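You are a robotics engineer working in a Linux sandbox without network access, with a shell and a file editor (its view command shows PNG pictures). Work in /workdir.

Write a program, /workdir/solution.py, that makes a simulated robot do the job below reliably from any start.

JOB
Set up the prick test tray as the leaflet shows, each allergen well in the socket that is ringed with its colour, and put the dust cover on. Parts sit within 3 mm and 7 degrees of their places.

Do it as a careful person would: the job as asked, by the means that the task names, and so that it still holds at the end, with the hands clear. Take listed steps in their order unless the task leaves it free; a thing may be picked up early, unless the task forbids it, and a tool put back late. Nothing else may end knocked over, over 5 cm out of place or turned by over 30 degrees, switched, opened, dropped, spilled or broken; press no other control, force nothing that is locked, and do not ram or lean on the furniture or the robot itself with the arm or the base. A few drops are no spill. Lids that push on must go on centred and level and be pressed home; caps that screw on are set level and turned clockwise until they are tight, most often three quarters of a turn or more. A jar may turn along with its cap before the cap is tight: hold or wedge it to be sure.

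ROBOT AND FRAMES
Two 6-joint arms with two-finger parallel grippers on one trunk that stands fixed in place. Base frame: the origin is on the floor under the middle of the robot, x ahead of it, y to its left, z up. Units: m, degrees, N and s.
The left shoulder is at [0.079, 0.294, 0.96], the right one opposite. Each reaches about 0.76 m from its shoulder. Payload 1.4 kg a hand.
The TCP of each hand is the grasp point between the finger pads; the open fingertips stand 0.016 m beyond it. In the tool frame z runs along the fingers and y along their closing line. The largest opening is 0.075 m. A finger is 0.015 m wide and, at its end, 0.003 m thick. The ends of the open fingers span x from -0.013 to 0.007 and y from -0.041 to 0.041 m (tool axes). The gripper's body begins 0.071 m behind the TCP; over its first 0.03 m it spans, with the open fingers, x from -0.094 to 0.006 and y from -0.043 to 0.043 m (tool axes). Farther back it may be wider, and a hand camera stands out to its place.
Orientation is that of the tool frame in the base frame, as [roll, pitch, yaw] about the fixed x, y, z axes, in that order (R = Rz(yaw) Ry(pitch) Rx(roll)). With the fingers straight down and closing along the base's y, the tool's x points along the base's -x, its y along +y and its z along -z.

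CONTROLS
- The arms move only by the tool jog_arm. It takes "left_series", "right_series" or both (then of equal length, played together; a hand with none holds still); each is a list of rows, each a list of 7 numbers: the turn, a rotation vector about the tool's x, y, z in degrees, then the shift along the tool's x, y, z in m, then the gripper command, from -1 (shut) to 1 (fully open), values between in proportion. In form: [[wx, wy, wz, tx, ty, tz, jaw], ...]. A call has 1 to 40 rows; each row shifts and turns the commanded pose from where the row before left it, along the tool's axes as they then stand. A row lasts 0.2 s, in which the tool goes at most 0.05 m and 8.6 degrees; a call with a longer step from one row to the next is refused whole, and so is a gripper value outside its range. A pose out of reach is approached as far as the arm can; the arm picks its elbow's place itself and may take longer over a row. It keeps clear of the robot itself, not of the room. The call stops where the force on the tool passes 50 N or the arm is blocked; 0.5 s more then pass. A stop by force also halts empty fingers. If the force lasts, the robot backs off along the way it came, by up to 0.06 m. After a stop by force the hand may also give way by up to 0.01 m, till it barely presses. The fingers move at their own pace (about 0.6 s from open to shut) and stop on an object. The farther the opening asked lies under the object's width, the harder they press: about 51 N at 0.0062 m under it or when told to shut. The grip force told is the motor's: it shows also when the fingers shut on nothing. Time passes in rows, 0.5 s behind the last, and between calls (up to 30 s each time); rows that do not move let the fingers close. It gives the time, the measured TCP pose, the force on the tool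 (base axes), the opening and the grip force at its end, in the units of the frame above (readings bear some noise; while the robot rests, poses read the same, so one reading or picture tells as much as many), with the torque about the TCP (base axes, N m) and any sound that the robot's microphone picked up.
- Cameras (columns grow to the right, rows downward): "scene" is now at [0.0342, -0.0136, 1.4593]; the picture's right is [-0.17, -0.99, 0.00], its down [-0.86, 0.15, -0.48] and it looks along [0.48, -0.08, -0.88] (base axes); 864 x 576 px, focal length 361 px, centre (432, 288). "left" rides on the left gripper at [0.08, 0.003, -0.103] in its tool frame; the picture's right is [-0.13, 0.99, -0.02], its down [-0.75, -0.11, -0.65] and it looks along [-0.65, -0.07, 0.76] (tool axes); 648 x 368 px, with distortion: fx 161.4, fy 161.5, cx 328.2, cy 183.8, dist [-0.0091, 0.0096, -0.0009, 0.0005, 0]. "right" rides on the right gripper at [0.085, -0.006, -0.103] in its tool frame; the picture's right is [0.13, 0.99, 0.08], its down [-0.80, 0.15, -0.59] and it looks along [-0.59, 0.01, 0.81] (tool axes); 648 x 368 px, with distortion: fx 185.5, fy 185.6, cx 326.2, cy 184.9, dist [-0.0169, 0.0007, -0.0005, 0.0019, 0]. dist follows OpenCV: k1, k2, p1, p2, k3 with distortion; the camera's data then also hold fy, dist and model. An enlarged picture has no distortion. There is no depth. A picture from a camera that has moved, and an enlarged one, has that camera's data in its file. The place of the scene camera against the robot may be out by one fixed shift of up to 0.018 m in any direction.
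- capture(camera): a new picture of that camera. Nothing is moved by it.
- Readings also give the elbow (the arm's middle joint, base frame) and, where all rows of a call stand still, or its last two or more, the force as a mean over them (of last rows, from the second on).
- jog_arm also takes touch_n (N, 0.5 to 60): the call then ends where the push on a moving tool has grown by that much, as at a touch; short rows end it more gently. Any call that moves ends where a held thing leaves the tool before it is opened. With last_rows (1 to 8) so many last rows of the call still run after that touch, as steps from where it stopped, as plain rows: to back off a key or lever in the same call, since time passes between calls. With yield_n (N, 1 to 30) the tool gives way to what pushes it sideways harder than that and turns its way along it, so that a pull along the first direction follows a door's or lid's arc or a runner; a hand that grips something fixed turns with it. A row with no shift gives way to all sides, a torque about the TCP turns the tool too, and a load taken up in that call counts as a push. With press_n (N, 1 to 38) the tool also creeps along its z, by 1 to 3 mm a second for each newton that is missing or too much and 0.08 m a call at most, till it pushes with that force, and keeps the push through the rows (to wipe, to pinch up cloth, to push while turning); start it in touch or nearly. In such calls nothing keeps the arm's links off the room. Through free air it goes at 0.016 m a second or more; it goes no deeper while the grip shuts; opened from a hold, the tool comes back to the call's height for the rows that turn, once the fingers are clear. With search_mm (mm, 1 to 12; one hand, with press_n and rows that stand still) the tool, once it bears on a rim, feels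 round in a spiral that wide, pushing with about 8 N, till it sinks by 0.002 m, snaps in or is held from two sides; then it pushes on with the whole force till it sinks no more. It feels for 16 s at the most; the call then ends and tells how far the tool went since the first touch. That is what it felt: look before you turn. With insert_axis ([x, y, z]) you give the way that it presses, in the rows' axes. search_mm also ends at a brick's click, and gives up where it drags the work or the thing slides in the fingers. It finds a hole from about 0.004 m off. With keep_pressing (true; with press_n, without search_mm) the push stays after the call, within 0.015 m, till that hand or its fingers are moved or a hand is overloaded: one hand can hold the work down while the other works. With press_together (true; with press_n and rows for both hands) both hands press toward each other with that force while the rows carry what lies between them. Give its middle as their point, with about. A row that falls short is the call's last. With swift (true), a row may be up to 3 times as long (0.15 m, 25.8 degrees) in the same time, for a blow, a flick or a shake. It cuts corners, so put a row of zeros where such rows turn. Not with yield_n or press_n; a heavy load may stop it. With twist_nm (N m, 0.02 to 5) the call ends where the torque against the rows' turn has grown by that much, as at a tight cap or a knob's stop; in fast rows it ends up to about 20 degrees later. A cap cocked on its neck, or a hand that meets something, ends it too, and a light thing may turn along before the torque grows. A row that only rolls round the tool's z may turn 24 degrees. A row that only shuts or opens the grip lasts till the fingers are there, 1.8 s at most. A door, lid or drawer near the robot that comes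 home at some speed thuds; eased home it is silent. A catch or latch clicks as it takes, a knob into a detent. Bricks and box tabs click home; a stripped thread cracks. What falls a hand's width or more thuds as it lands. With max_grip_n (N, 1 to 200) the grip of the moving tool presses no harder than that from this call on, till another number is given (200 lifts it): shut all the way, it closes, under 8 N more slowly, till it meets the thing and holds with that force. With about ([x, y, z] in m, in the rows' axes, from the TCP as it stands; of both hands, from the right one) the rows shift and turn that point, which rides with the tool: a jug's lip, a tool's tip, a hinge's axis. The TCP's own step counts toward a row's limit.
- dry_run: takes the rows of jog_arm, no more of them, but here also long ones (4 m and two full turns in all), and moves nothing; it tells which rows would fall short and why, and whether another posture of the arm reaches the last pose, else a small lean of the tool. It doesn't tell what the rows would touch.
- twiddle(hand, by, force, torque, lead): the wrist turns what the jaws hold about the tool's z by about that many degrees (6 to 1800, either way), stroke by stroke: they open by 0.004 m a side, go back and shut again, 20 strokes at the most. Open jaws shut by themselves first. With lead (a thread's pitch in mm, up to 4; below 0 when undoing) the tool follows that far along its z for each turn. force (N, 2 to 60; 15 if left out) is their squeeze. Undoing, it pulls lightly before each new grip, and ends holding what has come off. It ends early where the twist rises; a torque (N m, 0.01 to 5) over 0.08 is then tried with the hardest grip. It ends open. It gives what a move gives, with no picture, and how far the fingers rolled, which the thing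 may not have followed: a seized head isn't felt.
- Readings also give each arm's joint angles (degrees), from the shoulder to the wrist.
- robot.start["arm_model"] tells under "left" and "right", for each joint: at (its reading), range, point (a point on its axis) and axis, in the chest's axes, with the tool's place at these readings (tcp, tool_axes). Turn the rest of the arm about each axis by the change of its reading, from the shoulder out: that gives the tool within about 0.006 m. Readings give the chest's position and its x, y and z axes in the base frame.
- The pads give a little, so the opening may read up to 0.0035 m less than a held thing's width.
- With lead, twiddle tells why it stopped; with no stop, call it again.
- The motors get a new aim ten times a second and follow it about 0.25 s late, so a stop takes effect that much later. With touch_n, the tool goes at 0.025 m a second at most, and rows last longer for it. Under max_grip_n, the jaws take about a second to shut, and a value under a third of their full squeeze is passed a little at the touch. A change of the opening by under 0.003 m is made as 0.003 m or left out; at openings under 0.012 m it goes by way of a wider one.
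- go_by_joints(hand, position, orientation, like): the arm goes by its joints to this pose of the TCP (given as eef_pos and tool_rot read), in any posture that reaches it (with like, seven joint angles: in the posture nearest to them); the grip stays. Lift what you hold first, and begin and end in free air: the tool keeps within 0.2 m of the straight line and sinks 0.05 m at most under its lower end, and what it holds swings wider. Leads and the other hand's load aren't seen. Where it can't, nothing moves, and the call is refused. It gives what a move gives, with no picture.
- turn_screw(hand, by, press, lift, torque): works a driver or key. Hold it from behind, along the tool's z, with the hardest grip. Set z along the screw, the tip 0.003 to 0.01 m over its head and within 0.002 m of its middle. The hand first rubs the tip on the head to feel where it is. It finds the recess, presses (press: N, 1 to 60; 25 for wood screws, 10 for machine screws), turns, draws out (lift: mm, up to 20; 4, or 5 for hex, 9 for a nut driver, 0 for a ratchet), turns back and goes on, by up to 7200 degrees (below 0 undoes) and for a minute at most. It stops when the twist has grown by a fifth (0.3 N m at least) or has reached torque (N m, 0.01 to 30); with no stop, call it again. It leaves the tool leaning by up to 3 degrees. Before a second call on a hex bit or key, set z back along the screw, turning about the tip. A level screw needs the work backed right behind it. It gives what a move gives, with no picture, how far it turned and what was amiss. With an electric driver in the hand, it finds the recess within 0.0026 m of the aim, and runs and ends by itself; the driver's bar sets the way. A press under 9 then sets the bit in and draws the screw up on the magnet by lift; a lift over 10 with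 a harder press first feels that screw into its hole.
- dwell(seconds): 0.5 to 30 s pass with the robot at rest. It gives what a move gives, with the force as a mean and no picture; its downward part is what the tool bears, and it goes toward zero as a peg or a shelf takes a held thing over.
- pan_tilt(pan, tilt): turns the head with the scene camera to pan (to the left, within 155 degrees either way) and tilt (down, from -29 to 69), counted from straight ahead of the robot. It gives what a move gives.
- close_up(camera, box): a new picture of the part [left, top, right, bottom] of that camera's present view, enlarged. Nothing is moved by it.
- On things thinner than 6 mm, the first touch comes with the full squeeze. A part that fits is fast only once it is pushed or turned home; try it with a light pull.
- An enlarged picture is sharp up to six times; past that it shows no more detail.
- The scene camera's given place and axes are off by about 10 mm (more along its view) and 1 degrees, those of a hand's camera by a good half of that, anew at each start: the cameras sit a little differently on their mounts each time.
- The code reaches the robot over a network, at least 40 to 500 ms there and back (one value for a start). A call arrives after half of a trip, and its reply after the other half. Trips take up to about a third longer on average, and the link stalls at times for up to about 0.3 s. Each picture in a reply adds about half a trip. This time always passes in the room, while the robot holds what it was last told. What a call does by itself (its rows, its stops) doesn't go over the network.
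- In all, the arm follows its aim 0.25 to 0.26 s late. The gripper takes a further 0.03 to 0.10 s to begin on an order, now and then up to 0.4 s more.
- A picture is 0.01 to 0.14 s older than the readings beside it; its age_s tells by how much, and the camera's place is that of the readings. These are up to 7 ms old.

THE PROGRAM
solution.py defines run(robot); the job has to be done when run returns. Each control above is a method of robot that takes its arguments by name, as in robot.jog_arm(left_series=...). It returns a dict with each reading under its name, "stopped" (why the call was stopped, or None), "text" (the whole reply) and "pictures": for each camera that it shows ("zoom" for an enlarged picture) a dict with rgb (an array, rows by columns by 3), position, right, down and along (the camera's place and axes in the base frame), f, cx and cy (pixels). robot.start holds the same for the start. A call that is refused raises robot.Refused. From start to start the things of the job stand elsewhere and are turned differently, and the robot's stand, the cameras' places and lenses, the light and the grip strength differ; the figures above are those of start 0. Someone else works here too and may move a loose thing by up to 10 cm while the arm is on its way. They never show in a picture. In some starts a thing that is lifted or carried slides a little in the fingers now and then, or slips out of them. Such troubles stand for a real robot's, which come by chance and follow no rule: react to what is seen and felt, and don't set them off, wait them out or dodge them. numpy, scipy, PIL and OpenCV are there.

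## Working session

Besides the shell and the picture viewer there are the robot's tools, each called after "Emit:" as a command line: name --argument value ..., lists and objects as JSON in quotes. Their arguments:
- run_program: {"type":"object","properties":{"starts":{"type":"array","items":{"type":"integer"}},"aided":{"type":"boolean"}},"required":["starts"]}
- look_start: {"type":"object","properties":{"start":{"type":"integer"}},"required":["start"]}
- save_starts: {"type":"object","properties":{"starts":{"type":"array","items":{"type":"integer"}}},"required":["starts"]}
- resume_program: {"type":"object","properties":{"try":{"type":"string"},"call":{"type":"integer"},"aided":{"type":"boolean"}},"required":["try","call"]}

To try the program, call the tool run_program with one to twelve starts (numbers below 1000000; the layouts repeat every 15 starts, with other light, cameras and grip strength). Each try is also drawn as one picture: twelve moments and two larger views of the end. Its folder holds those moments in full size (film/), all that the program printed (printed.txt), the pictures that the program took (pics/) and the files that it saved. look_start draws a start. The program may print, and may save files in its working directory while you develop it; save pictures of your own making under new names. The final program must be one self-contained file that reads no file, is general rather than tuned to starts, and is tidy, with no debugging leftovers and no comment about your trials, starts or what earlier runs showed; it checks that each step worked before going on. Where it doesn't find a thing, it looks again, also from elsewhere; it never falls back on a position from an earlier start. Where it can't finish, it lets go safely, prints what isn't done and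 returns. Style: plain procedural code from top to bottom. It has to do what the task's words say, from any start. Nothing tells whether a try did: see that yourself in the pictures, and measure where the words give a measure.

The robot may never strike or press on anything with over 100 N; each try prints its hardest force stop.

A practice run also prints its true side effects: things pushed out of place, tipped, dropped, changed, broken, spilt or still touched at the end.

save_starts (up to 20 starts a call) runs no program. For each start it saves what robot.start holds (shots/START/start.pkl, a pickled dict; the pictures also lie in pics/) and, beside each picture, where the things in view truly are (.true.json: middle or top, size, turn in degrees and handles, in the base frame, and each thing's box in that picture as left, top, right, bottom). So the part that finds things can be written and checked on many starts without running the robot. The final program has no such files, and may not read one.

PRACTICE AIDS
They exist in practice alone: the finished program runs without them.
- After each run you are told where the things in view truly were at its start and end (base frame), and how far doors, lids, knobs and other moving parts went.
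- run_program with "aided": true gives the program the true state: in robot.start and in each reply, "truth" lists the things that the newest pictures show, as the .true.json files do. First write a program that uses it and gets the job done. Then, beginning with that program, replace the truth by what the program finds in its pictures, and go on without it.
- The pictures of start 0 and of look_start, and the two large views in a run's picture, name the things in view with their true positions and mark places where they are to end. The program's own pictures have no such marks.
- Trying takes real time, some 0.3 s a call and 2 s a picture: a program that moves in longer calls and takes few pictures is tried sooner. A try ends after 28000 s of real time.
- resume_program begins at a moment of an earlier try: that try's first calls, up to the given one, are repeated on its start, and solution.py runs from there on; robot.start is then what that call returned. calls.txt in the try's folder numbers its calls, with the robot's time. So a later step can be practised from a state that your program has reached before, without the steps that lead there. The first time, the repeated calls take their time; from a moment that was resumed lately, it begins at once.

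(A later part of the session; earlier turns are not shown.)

View /tmp/a.png

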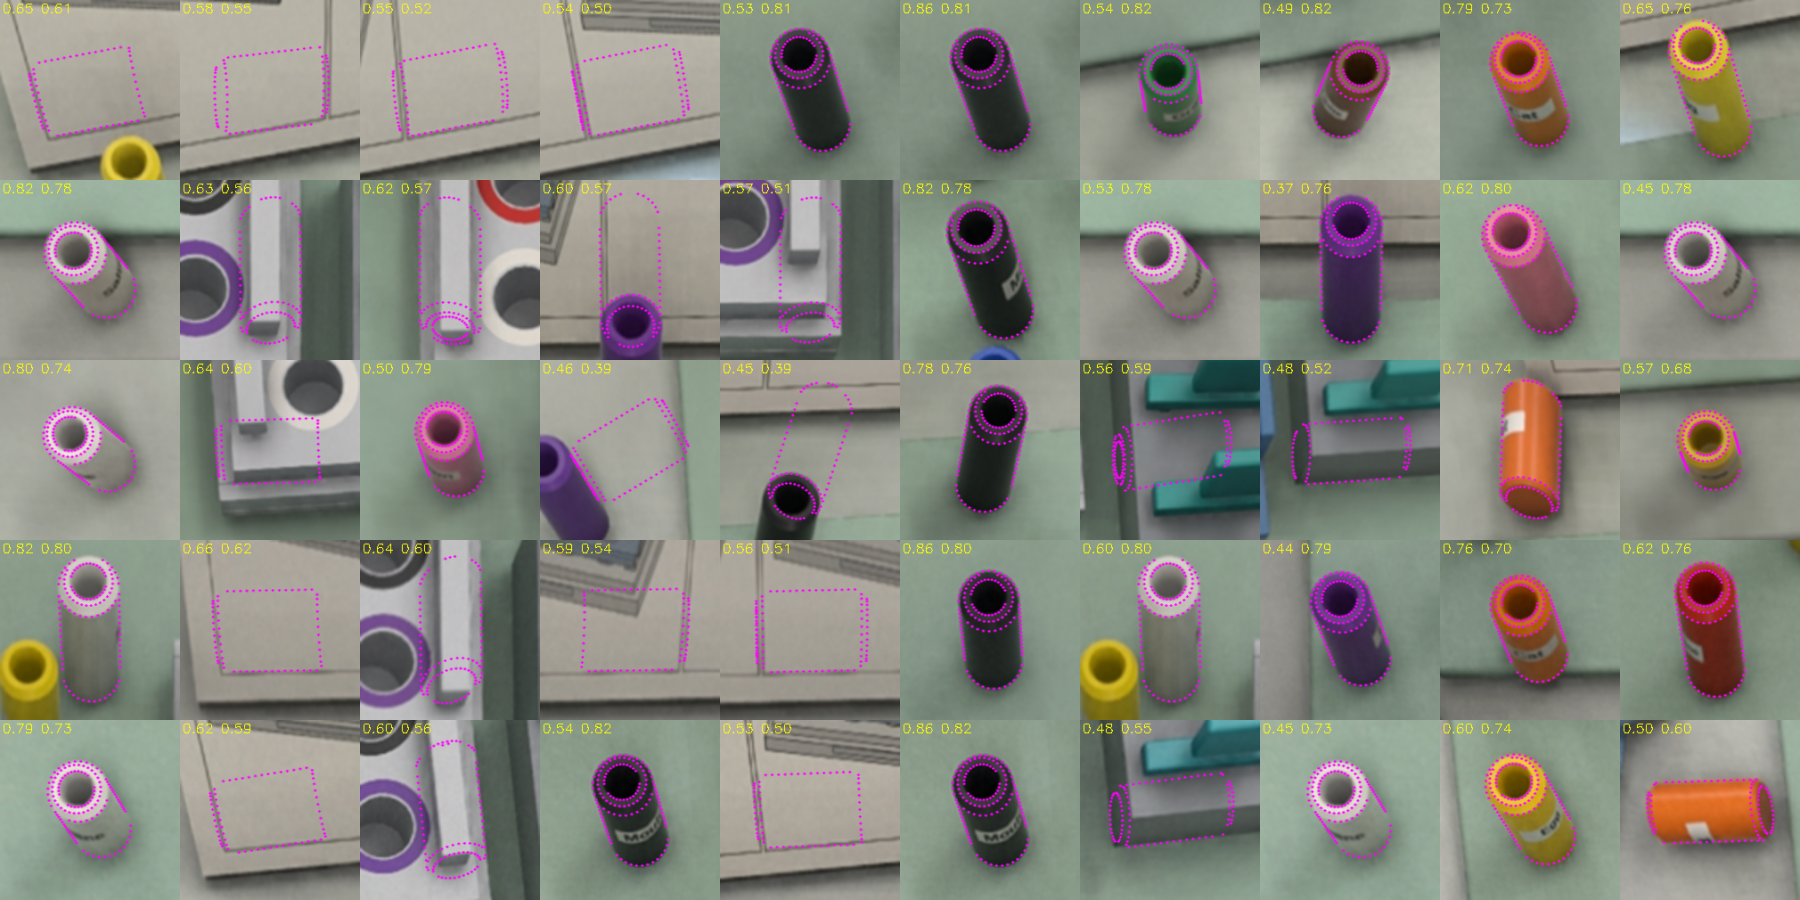

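```bash
cd /workdir && wc -l src/*.py && ls dev
```

```text
   74 src/10_base.py
  142 src/20_shapes.py
  162 src/30_vision.py
   51 src/40_kinematics.py
   80 src/42_room.py
  114 src/44_motion.py
  207 src/50_survey.py
  142 src/60_calibrate.py
  132 src/70_plan.py
 1104 total
a1.py
a2.py
a3.py
a4.py
a5.py
c1.py
c2.py
exp1.py
exp2.py
exp3.py
exp4.py
g1.py
g2.py
g3.py
g4.py
kin.py
lib.py
sheet.py
t1.py
t2.py
t3.py
t4.py
t5.py
t6.py
t7.py
t8.py
v0.py
```

```bash
cd /workdir && cat src/10_base.py src/20_shapes.py src/30_vision.py
```

```text
"""Sets up the prick test tray: wells by colour, guide plate, twin applicators, dust cover.

Poses are 4 x 4 matrices in the base frame, in metres. The shapes of the kit are given in millimetres at
its nominal size; its true scale, all places and the errors of arms and cameras are measured in each run.
"""
import itertools

import cv2
import numpy as np
from scipy.optimize import least_squares, linear_sum_assignment
from scipy.spatial import ConvexHull
from scipy.spatial.transform import Rotation

MM = 0.001
UP = np.array([0.0, 0.0, 1.0])


# ---------------------------------------------------------------- poses

def pose(rot=np.eye(3), pos=(0, 0, 0)):
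    out = np.eye(4)
    out[:3, :3] = rot
    out[:3, 3] = pos
    return out


def shift(x, y, z):
    return pose(pos=(x, y, z))


def turn(vec):
    return cv2.Rodrigues(np.array(vec, float))[0]


def turn_vec(rot):
    return Rotation.from_matrix(rot[..., :3, :3]).as_rotvec()


def spin(degrees, axis=UP):
    return pose(turn(np.radians(degrees) * np.array(axis)))


def inv(t):
    return pose(t[:3, :3].T, -t[:3, :3].T @ t[:3, 3])


def apply(t, pts):
    return np.asarray(pts) @ t[:3, :3].T + t[:3, 3]


def unit(v):
    return v / (np.linalg.norm(v, axis=-1, keepdims=True) + 1e-12)


def nudged(t, step):
    """The pose turned about its own origin by step[:3] and shifted by step[3:], in base axes."""
    return pose(turn(step[:3]) @ t[:3, :3], t[:3, 3] + step[3:])


def offset(a, b):
    """The step that nudges pose a to pose b."""
    return np.r_[turn_vec(b[:3, :3] @ a[:3, :3].T), b[:3, 3] - a[:3, 3]]


def heading(v):
    return np.degrees(np.arctan2(v[1], v[0]))


def wrapped(degrees):
    return (degrees + 180) % 360 - 180


def tilt_of(t):
    return np.degrees(np.arccos(np.clip(t[2, 2], -1, 1)))


# ---------------------------------------------------------------- shapes

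WELL_COLOURS = dict(red=(110, 44, 40), brown=(74, 56, 41), green=(46, 94, 55), orange=(135, 82, 38),
                    black=(40, 43, 41), white=(148, 148, 142), blue=(41, 62, 105), yellow=(137, 118, 40),
                    pink=(141, 89, 102), purple=(74, 52, 92))
GREY, BLUE, TEAL = (128, 128, 128), (85, 120, 175), (60, 150, 155)
SOCKETS = [(x, y) for x in (20, -20) for y in (72, 36, 0, -36, -72)]
RING_R, PLATE_HOLE_R = 15.8, 10.9
MAT_THICKNESS = 0.008
WELL_PROFILE = [(5.2, 15.0), (5.9, 19.0), (8.0, 19.0), (10.0, 17.0), (10.0, -17.0), (8.0, -19.0), (0.0, -19.0)]
# Blocks of each part: middle x and y, half sizes in x and y, bottom, top, colour.
BLOCKS = dict(
    tray=[(0, 0, 48, 101.9, -8.8, 0, GREY), (0, 0, 53.8, 107.9, -19.5, -8.8, GREY),
          (0, 94, 35.8, 4.8, 0, 7.3, GREY), (0, -94, 35.8, 4.8, 0, 7.3, GREY)],
    plate=[(0, 0, 41.8, 99, -6, 0, BLUE), (0, 96, 15.6, 2.8, 0, 21.7, BLUE), (0, -96, 15.6, 2.8, 0, 21.7, BLUE)],
    applicator=[(0, 0, 26.7, 4.8, 0, 5.8, TEAL), (0, 0, 11.7, 2.4, 5.8, 26.4, TEAL),
                (20, 0, 2, 2, -22, 0, TEAL), (-20, 0, 2, 2, -22, 0, TEAL)],
    cover=[(0, 0, 51.9, 105.9, 0, 65.7, GREY), (0, 0, 4.8, 21.6, 65.7, 84.4, BLUE)],
    rack=[(0, 0, 89.9, 31.8, -26, 0, GREY)],
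    mat=[(0, 0, 164, 299.6, -8, 0, GREY)])


def chroma(rgb):
    """Colour without brightness, as two opponent log ratios."""
    v = np.log(np.asarray(rgb, np.float32) + 8)
    return np.stack([v[..., 0] - v[..., 1], (v[..., 0] + v[..., 1]) / 2 - v[..., 2]], -1)


def hue_of(rgb):
    """Direction of the chroma, fading to zero for grey."""
    c = chroma(rgb)
    return c / np.sqrt((c * c).sum(-1, keepdims=True) + 0.06)


def planes_of(corners):
    """A convex solid as rows (normal, offset); points inside it lie below all of them."""
    planes = ConvexHull(corners).equations
    return planes[np.unique(planes.round(5), axis=0, return_index=True)[1]]


def placed(planes, t):
    return planes @ inv(t)


def block_corners(x, y, half_x, half_y, low, high):
    return np.array(list(itertools.product((x - half_x, x + half_x), (y - half_y, y + half_y), (low, high))), float)


def spokes(count):
    a = (np.arange(count) + 0.5) * 2 * np.pi / count
    return np.c_[np.cos(a), np.sin(a), np.zeros(count)]


def edge_rows(points, tangent, face_a, face_b, colour):
    """Edge samples, one a row: point, tangent, the normals of the two faces that meet there, hue."""
    return np.hstack([points] + [np.broadcast_to(v, (len(points), np.shape(v)[-1]))
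                                 for v in (tangent, face_a, face_b, hue_of(colour))])


def block_edges(block, spacing):
    corners = block_corners(*block[:6])
    middle, half, axes = corners.mean(0), np.ptp(corners, axis=0) / 2, np.eye(3)
    rows = []
    for k, sign_a, sign_b in itertools.product(range(3), (-1, 1), (-1, 1)):
        count = int(min(2 * half[k] / spacing, 6 + half[k] / spacing))
        along = ((np.arange(count) + 0.5) * 2 / max(count, 1) - 1) * (half[k] - 1)
        a, b = sign_a * axes[k - 1], sign_b * axes[k - 2]
        rows.append(edge_rows(middle + (a + b) * half + along[:, None] * axes[k], axes[k], a, b, block[6]))
    return rows


def circle_edges(centre, radius, face_a, face_b, colour, count):
    """A level circle; the faces' normals are given as (outward, up)."""
    out = spokes(count)
    return edge_rows(out * radius + centre, np.cross(UP, out),
                     unit(out * face_a[0] + UP * face_a[1]), unit(out * face_b[0] + UP * face_b[1]), colour)


def make_part(kind, scale, place, colour=None):
    """A thing of the kit with its edges and its solids in its own frame."""
    if kind == "well":
        faces = [(a[1] - b[1], b[0] - a[0]) for a, b in zip(WELL_PROFILE, WELL_PROFILE[1:])]
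        rows = [circle_edges((0, 0, z), r, a, b, WELL_COLOURS.get(colour, GREY), 32)
                for (r, z), a, b in zip(WELL_PROFILE[1:], faces, faces[1:])]
        corners = [np.vstack([spokes(12) * r + UP * z for r, z in WELL_PROFILE[2:-1]])]
    else:
        spacing = dict(tray=8, plate=5, applicator=2, cover=3, rack=6, mat=14)[kind]
        rows = [row for block in BLOCKS[kind] for row in block_edges(block, spacing)]
        corners = [block_corners(*block[:6]) for block in BLOCKS[kind]]
    if kind == "tray":
        rows += [circle_edges((x, y, 0), RING_R, (0.1, 1), (0.1, 1), WELL_COLOURS.get(name, GREY), 24)
                 for (x, y), name in zip(SOCKETS, colour or [None] * 10) if name != "white"]
    if kind == "plate":
        rows += [circle_edges((x, y, 0), PLATE_HOLE_R, (-0.1, 1), (-0.1, 1), BLUE, 20) for x, y in SOCKETS]
    edges = np.vstack(rows)
    edges[:, :3] *= scale * MM
    corners = [c * scale * MM for c in corners]
    return dict(kind=kind, colour=colour, pose=place, mm=scale * MM, edges=edges, corners=corners,
                solids=[planes_of(c) for c in corners], seated=False)


def solids_of(parts, opaque=False):
    """The parts' solids in the base frame; with opaque, without the clear shell of the cover."""
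    return [placed(planes, part["pose"]) for part in parts
            for planes in part["solids"][int(opaque and part["kind"] == "cover"):]]


def hidden(eye, pts, solids, margin):
    """Which points have one of the solids, grown by the margin, between them and the eye."""
    out = np.zeros(len(pts), bool)
    for planes in solids:
        at_eye = planes[:, :3] @ eye + planes[:, 3] - margin
        rate = (pts - eye) @ planes[:, :3].T + 1e-12
        cross = -at_eye / rate
        enter = np.where(rate < 0, cross, 0).max(1)
        leave = np.where(rate > 0, cross, 1).min(1)
        out |= (enter < np.minimum(leave, 1)) & (leave > 0)
    return out


def visible_edges(part, place, eye, blockers):
    """Points, tangents, outward directions and hues of the part's edges that the eye can see."""
    edges, mm = part["edges"], part["mm"]
    local = apply(inv(place), eye)
    view = unit(local - edges[:, :3])
    facing = np.sort([(edges[:, k:k + 3] * view).sum(1) for k in (6, 9)], axis=0)
    edges = edges[(facing[1] > 0.1) & ((facing[0] < 0.02) | (facing[0] > 0.25))]
    edges = edges[~hidden(local, edges[:, :3], part["solids"], -0.3 * MM)]
    if part["kind"] == "well" and np.hypot(*local[:2]) > 15 * mm:
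        towards, spread = np.arctan2(local[1], local[0]), np.arccos(10 * mm / np.hypot(*local[:2]))
        heights = np.linspace(-15, 14, 14)[:, None] * UP
        for out in [np.array([np.cos(a), np.sin(a), 0]) for a in (towards - spread, towards + spread)]:
            colour = WELL_COLOURS.get(part["colour"], GREY)
            edges = np.vstack([edges, edge_rows((out * 10 + heights) * mm, UP, out, out, colour)])
    outward = edges[:, 6:9] + edges[:, 9:12]
    flat = (edges[:, 6:9] == edges[:, 9:12]).all(1)
    outward[flat, 2] = 0
    pts, rot = apply(place, edges[:, :3]), place[:3, :3]
    seen = ~hidden(eye, pts + unit(eye - pts) * 4 * MM, blockers, 1.0 * MM)
    return pts[seen], edges[seen, 3:6] @ rot.T, outward[seen] @ rot.T, edges[seen, 12:]


# ---------------------------------------------------------------- fitting shapes to pictures

def camera_pose(pic):
    u, _, vt = np.linalg.svd(np.array([pic["right"], pic["down"], pic["along"]]).T)
    return pose(u @ vt, pic["position"])


def make_view(pic, eye, balance=1.0):
    """A white-balanced picture together with the pose from which it is believed to be taken."""
    rgb = cv2.GaussianBlur(pic["rgb"].astype(np.float32), (0, 0), 0.8) * np.float32(balance)
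    return dict(rgb=rgb, eye=eye, f=pic["f"], centre=np.array([pic["cx"], pic["cy"]]) - 0.5)


def project(view, pts):
    local = apply(inv(view["eye"]), pts)
    return view["f"] * local[..., :2] / np.maximum(local[..., 2:], 0.01) + view["centre"]


def rays(view, uv):
    flat = (np.asarray(uv) - view["centre"]) / view["f"]
    return np.concatenate([flat, np.ones_like(flat[..., :1])], -1) @ view["eye"][:3, :3].T


def on_level(view, uv, height):
    way = rays(view, uv)
    return view["eye"][:3, 3] + way * (height - view["eye"][2, 3]) / way[..., 2:]


def pixel_size(view, point):
    return max(apply(inv(view["eye"]), point)[2], 0.03) / view["f"]


def sample(image, uv):
    uv = np.asarray(uv, np.float32)
    grid = uv if uv.ndim == 3 else uv[:, None]
    out = cv2.remap(image, grid[..., 0], grid[..., 1], cv2.INTER_LINEAR, borderMode=cv2.BORDER_REPLICATE)
    return out if uv.ndim == 3 else out[:, 0]


def inside(view, uv, border=3):
    return ((uv > border) & (uv < np.array(view["rgb"].shape[1::-1]) - 1 - border)).all(-1)


def outline(view, part, place, blockers):
    """The part's visible edge samples: points, pixels, outward normals in the picture, hues."""
    pts, tangents, outward, hues = visible_edges(part, place, view["eye"][:3, 3], blockers)
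    uv = project(view, pts)
    normals = unit(project(view, pts + 1e-5 * tangents) - uv)[:, ::-1] * [-1, 1]
    normals[((project(view, pts + 1e-5 * outward) - uv) * normals).sum(1) < 0] *= -1
    keep = inside(view, uv)
    return pts[keep], uv[keep], normals[keep], hues[keep]


def find_edges(view, uv, normals, hues, reach):
    """For each sample, the distance in pixels to the likeliest edge along its normal, and its strength."""
    step = max(0.5, reach / 16)
    steps = np.arange(-reach - step, reach + 1.5 * step, step)
    line = uv[:, None] + steps[:, None] * normals[:, None]
    across, along = normals[:, None], normals[:, None, ::-1] * [-1, 1]
    inner, outer = (sum(sample(view["rgb"], line + side * across + k * along) for k in (-1.5, 0, 1.5)) / 3
                    for side in (-0.8, 0.8))
    level = (inner + outer).mean(1, keepdims=True) / 2 + 25
    strength = np.linalg.norm((outer - inner) / level, axis=2)
    slant = np.linalg.norm((sample(view["rgb"], line + 1.6 * along) - sample(view["rgb"], line - 1.6 * along))
                           / level, axis=2) / 2
    coloured = np.linalg.norm(hues, axis=1, keepdims=True) > 0.3
    match = (hue_of(sample(view["rgb"], line - 2.5 * across)) * unit(hues)[:, None]).sum(2)
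    worth = np.maximum(strength - slant, 0) * np.where(coloured, np.clip(1.6 * match, 0.15, 1), 1)
    peak = (strength[:, 1:-1] >= strength[:, :-2]) & (strength[:, 1:-1] > strength[:, 2:])
    worth = worth[:, 1:-1] * peak
    best = np.argmax(np.sqrt(worth) * np.exp(-0.7 * (steps[1:-1] / reach) ** 2), 1)
    row = np.arange(len(uv))
    a, b, c = (strength[row, best + k] for k in range(3))
    return steps[best + 1] + step * np.clip((a - c) / (2 * (a - 2 * b + c) - 1e-9), -1, 1), worth[row, best]


def edge_planes(view, part, place, blockers, reach):
    """Each edge sample should lie in the plane through the eye and the edge found for it.

    Rows: point, plane normal, plane offset, tolerance, weight."""
    pts, uv, normals, hues = outline(view, part, place, blockers)
    if len(pts) == 0:
        return np.zeros((0, 9))
    size = pixel_size(view, pts.mean(0))
    found, worth = find_edges(view, uv, normals, hues, max(reach / size, 2.0))
    uv = uv + found[:, None] * normals
    planes = unit(np.cross(rays(view, uv), rays(view, uv + normals[:, ::-1] * [-1, 1])))
    tolerance = np.full(len(pts), np.hypot(0.45 * size, 0.15 * MM))
    return np.c_[pts, planes, planes @ view["eye"][:3, 3], tolerance, np.clip((worth - 0.008) / 0.03, 0, 1)]


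def refine(views, part, place, blockers, slack, axes=np.eye(3), prior=None, reach=2.5 * MM):
    """Pulls the pose onto the edges in the views. Gives the pose and the share of its edges that are met.

    slack: how far the pose may be from the prior, in degrees about and millimetres along the given axes."""
    prior = place if prior is None else prior
    stiff = np.kron(np.eye(2), axes.T) / np.r_[np.radians(slack[:3]), np.array(slack[3:]) * MM][:, None]
    stiff = 6 * stiff.T @ stiff
    for share in (1, 0.8, 0.5, 0.4, 0.4):
        rows = np.vstack([edge_planes(view, part, place, blockers, max(reach * share, MM)) for view in views])
        if len(rows) < 12:
            return place, 0.0
        local, planes, (height, tolerance, weight) = apply(inv(place), rows[:, :3]), rows[:, 3:6], rows[:, 6:].T
        for width in (4, 3, 2, 1.5, 1.5):
            pts = apply(place, local)
            miss = ((pts * planes).sum(1) - height) / tolerance
            slope = np.c_[np.cross(pts - place[:3, 3], planes), planes] / tolerance[:, None]
            trust = weight / (1 + (miss / max(1.5, width * share * 1.5)) ** 2) ** 2
            place = nudged(place, np.linalg.solve((slope.T * trust) @ slope + stiff,
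                                                  -(slope.T * trust) @ miss + stiff @ offset(place, prior)))
    return place, float((weight * np.exp(-(miss / 2.5) ** 2)).sum() / (len(rows) + 8))


def features(rgb):
    """Edge direction (as a doubled angle, so without sign) and hue at each pixel."""
    level = np.log(rgb + 25)
    gx, gy = (cv2.Sobel(level, cv2.CV_32F, *order) / 8 for order in ((1, 0), (0, 1)))
    doubled = np.stack([(gx * gx - gy * gy).sum(2), 2 * (gx * gy).sum(2)], -1)
    doubled /= (gx * gx + gy * gy).sum(2)[..., None] + 0.0008
    return np.dstack([cv2.GaussianBlur(doubled, (0, 0), 0.8), hue_of(rgb)]).astype(np.float32)


def stencil(uv, normals, hues):
    """The features that edge samples expect, as a small picture, with the pixel of its top left corner."""
    corner = np.floor(uv.min(0)).astype(int) - 3
    out = np.zeros((*(np.ceil(uv.max(0)).astype(int) + 4 - corner)[::-1], 4), np.float32)
    x, y = np.round(uv - corner).astype(int).T
    np.add.at(out[..., :2], (y, x), np.c_[normals[:, 0] ** 2 - normals[:, 1] ** 2, 2 * normals.prod(1)])
    x, y = np.round(uv - 1.5 * normals - corner).astype(int).T
    np.add.at(out[..., 2:], (y, x), 0.6 * hues)
    return out / (len(uv) + 20), corner


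def slide(view, part, guesses, blockers, reach, grain=1.0 * MM, peaks=1):
    """Slides the outline of each guessed pose over the picture. Gives the best places of each, best first."""
    size = pixel_size(view, guesses[0][:3, 3])
    zoom = min(1.0, size / grain)
    field = features(cv2.resize(view["rgb"], None, fx=zoom, fy=zoom, interpolation=cv2.INTER_AREA))
    span = int(reach / size * zoom) + 1
    field = np.pad(field, ((span + 6, span + 6), (span + 6, span + 6), (0, 0)))
    found = []
    for guess in guesses:
        pts, uv, normals, hues = outline(view, part, guess, blockers)
        if len(pts) < 12:
            continue
        shape, (x, y) = stencil((uv + 0.5) * zoom - 0.5 + 6, normals, hues)
        window = field[y:y + shape.shape[0] + 2 * span, x:x + shape.shape[1] + 2 * span]
        scores = cv2.matchTemplate(window, shape, cv2.TM_CCORR)
        tops = np.argwhere(scores == cv2.dilate(scores, np.ones((9, 9))))
        for top in tops[np.argsort(-scores[tuple(tops.T)])[:peaks]]:
            step = view["eye"][:3, :2] @ (top[::-1] - span) / zoom * pixel_size(view, pts.mean(0))
            found.append((scores[tuple(top)], shift(*step) @ guess))
    return [place for _, place in sorted(found, key=lambda item: -item[0])]


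def locate(views, part, guesses, blockers, reach, slack, axes=np.eye(3), tries=3, grain=1.0 * MM):
    """The best fit near any of the guessed poses, and its share of edges met."""
    starts = slide(views[0], part, guesses, blockers, reach, grain)[:tries]
    fits = [refine(views, part, start, blockers, slack, axes, reach=2.5 * grain) for start in starts]
    return max(fits, key=lambda fit: fit[1], default=(guesses[0], 0.0))
```

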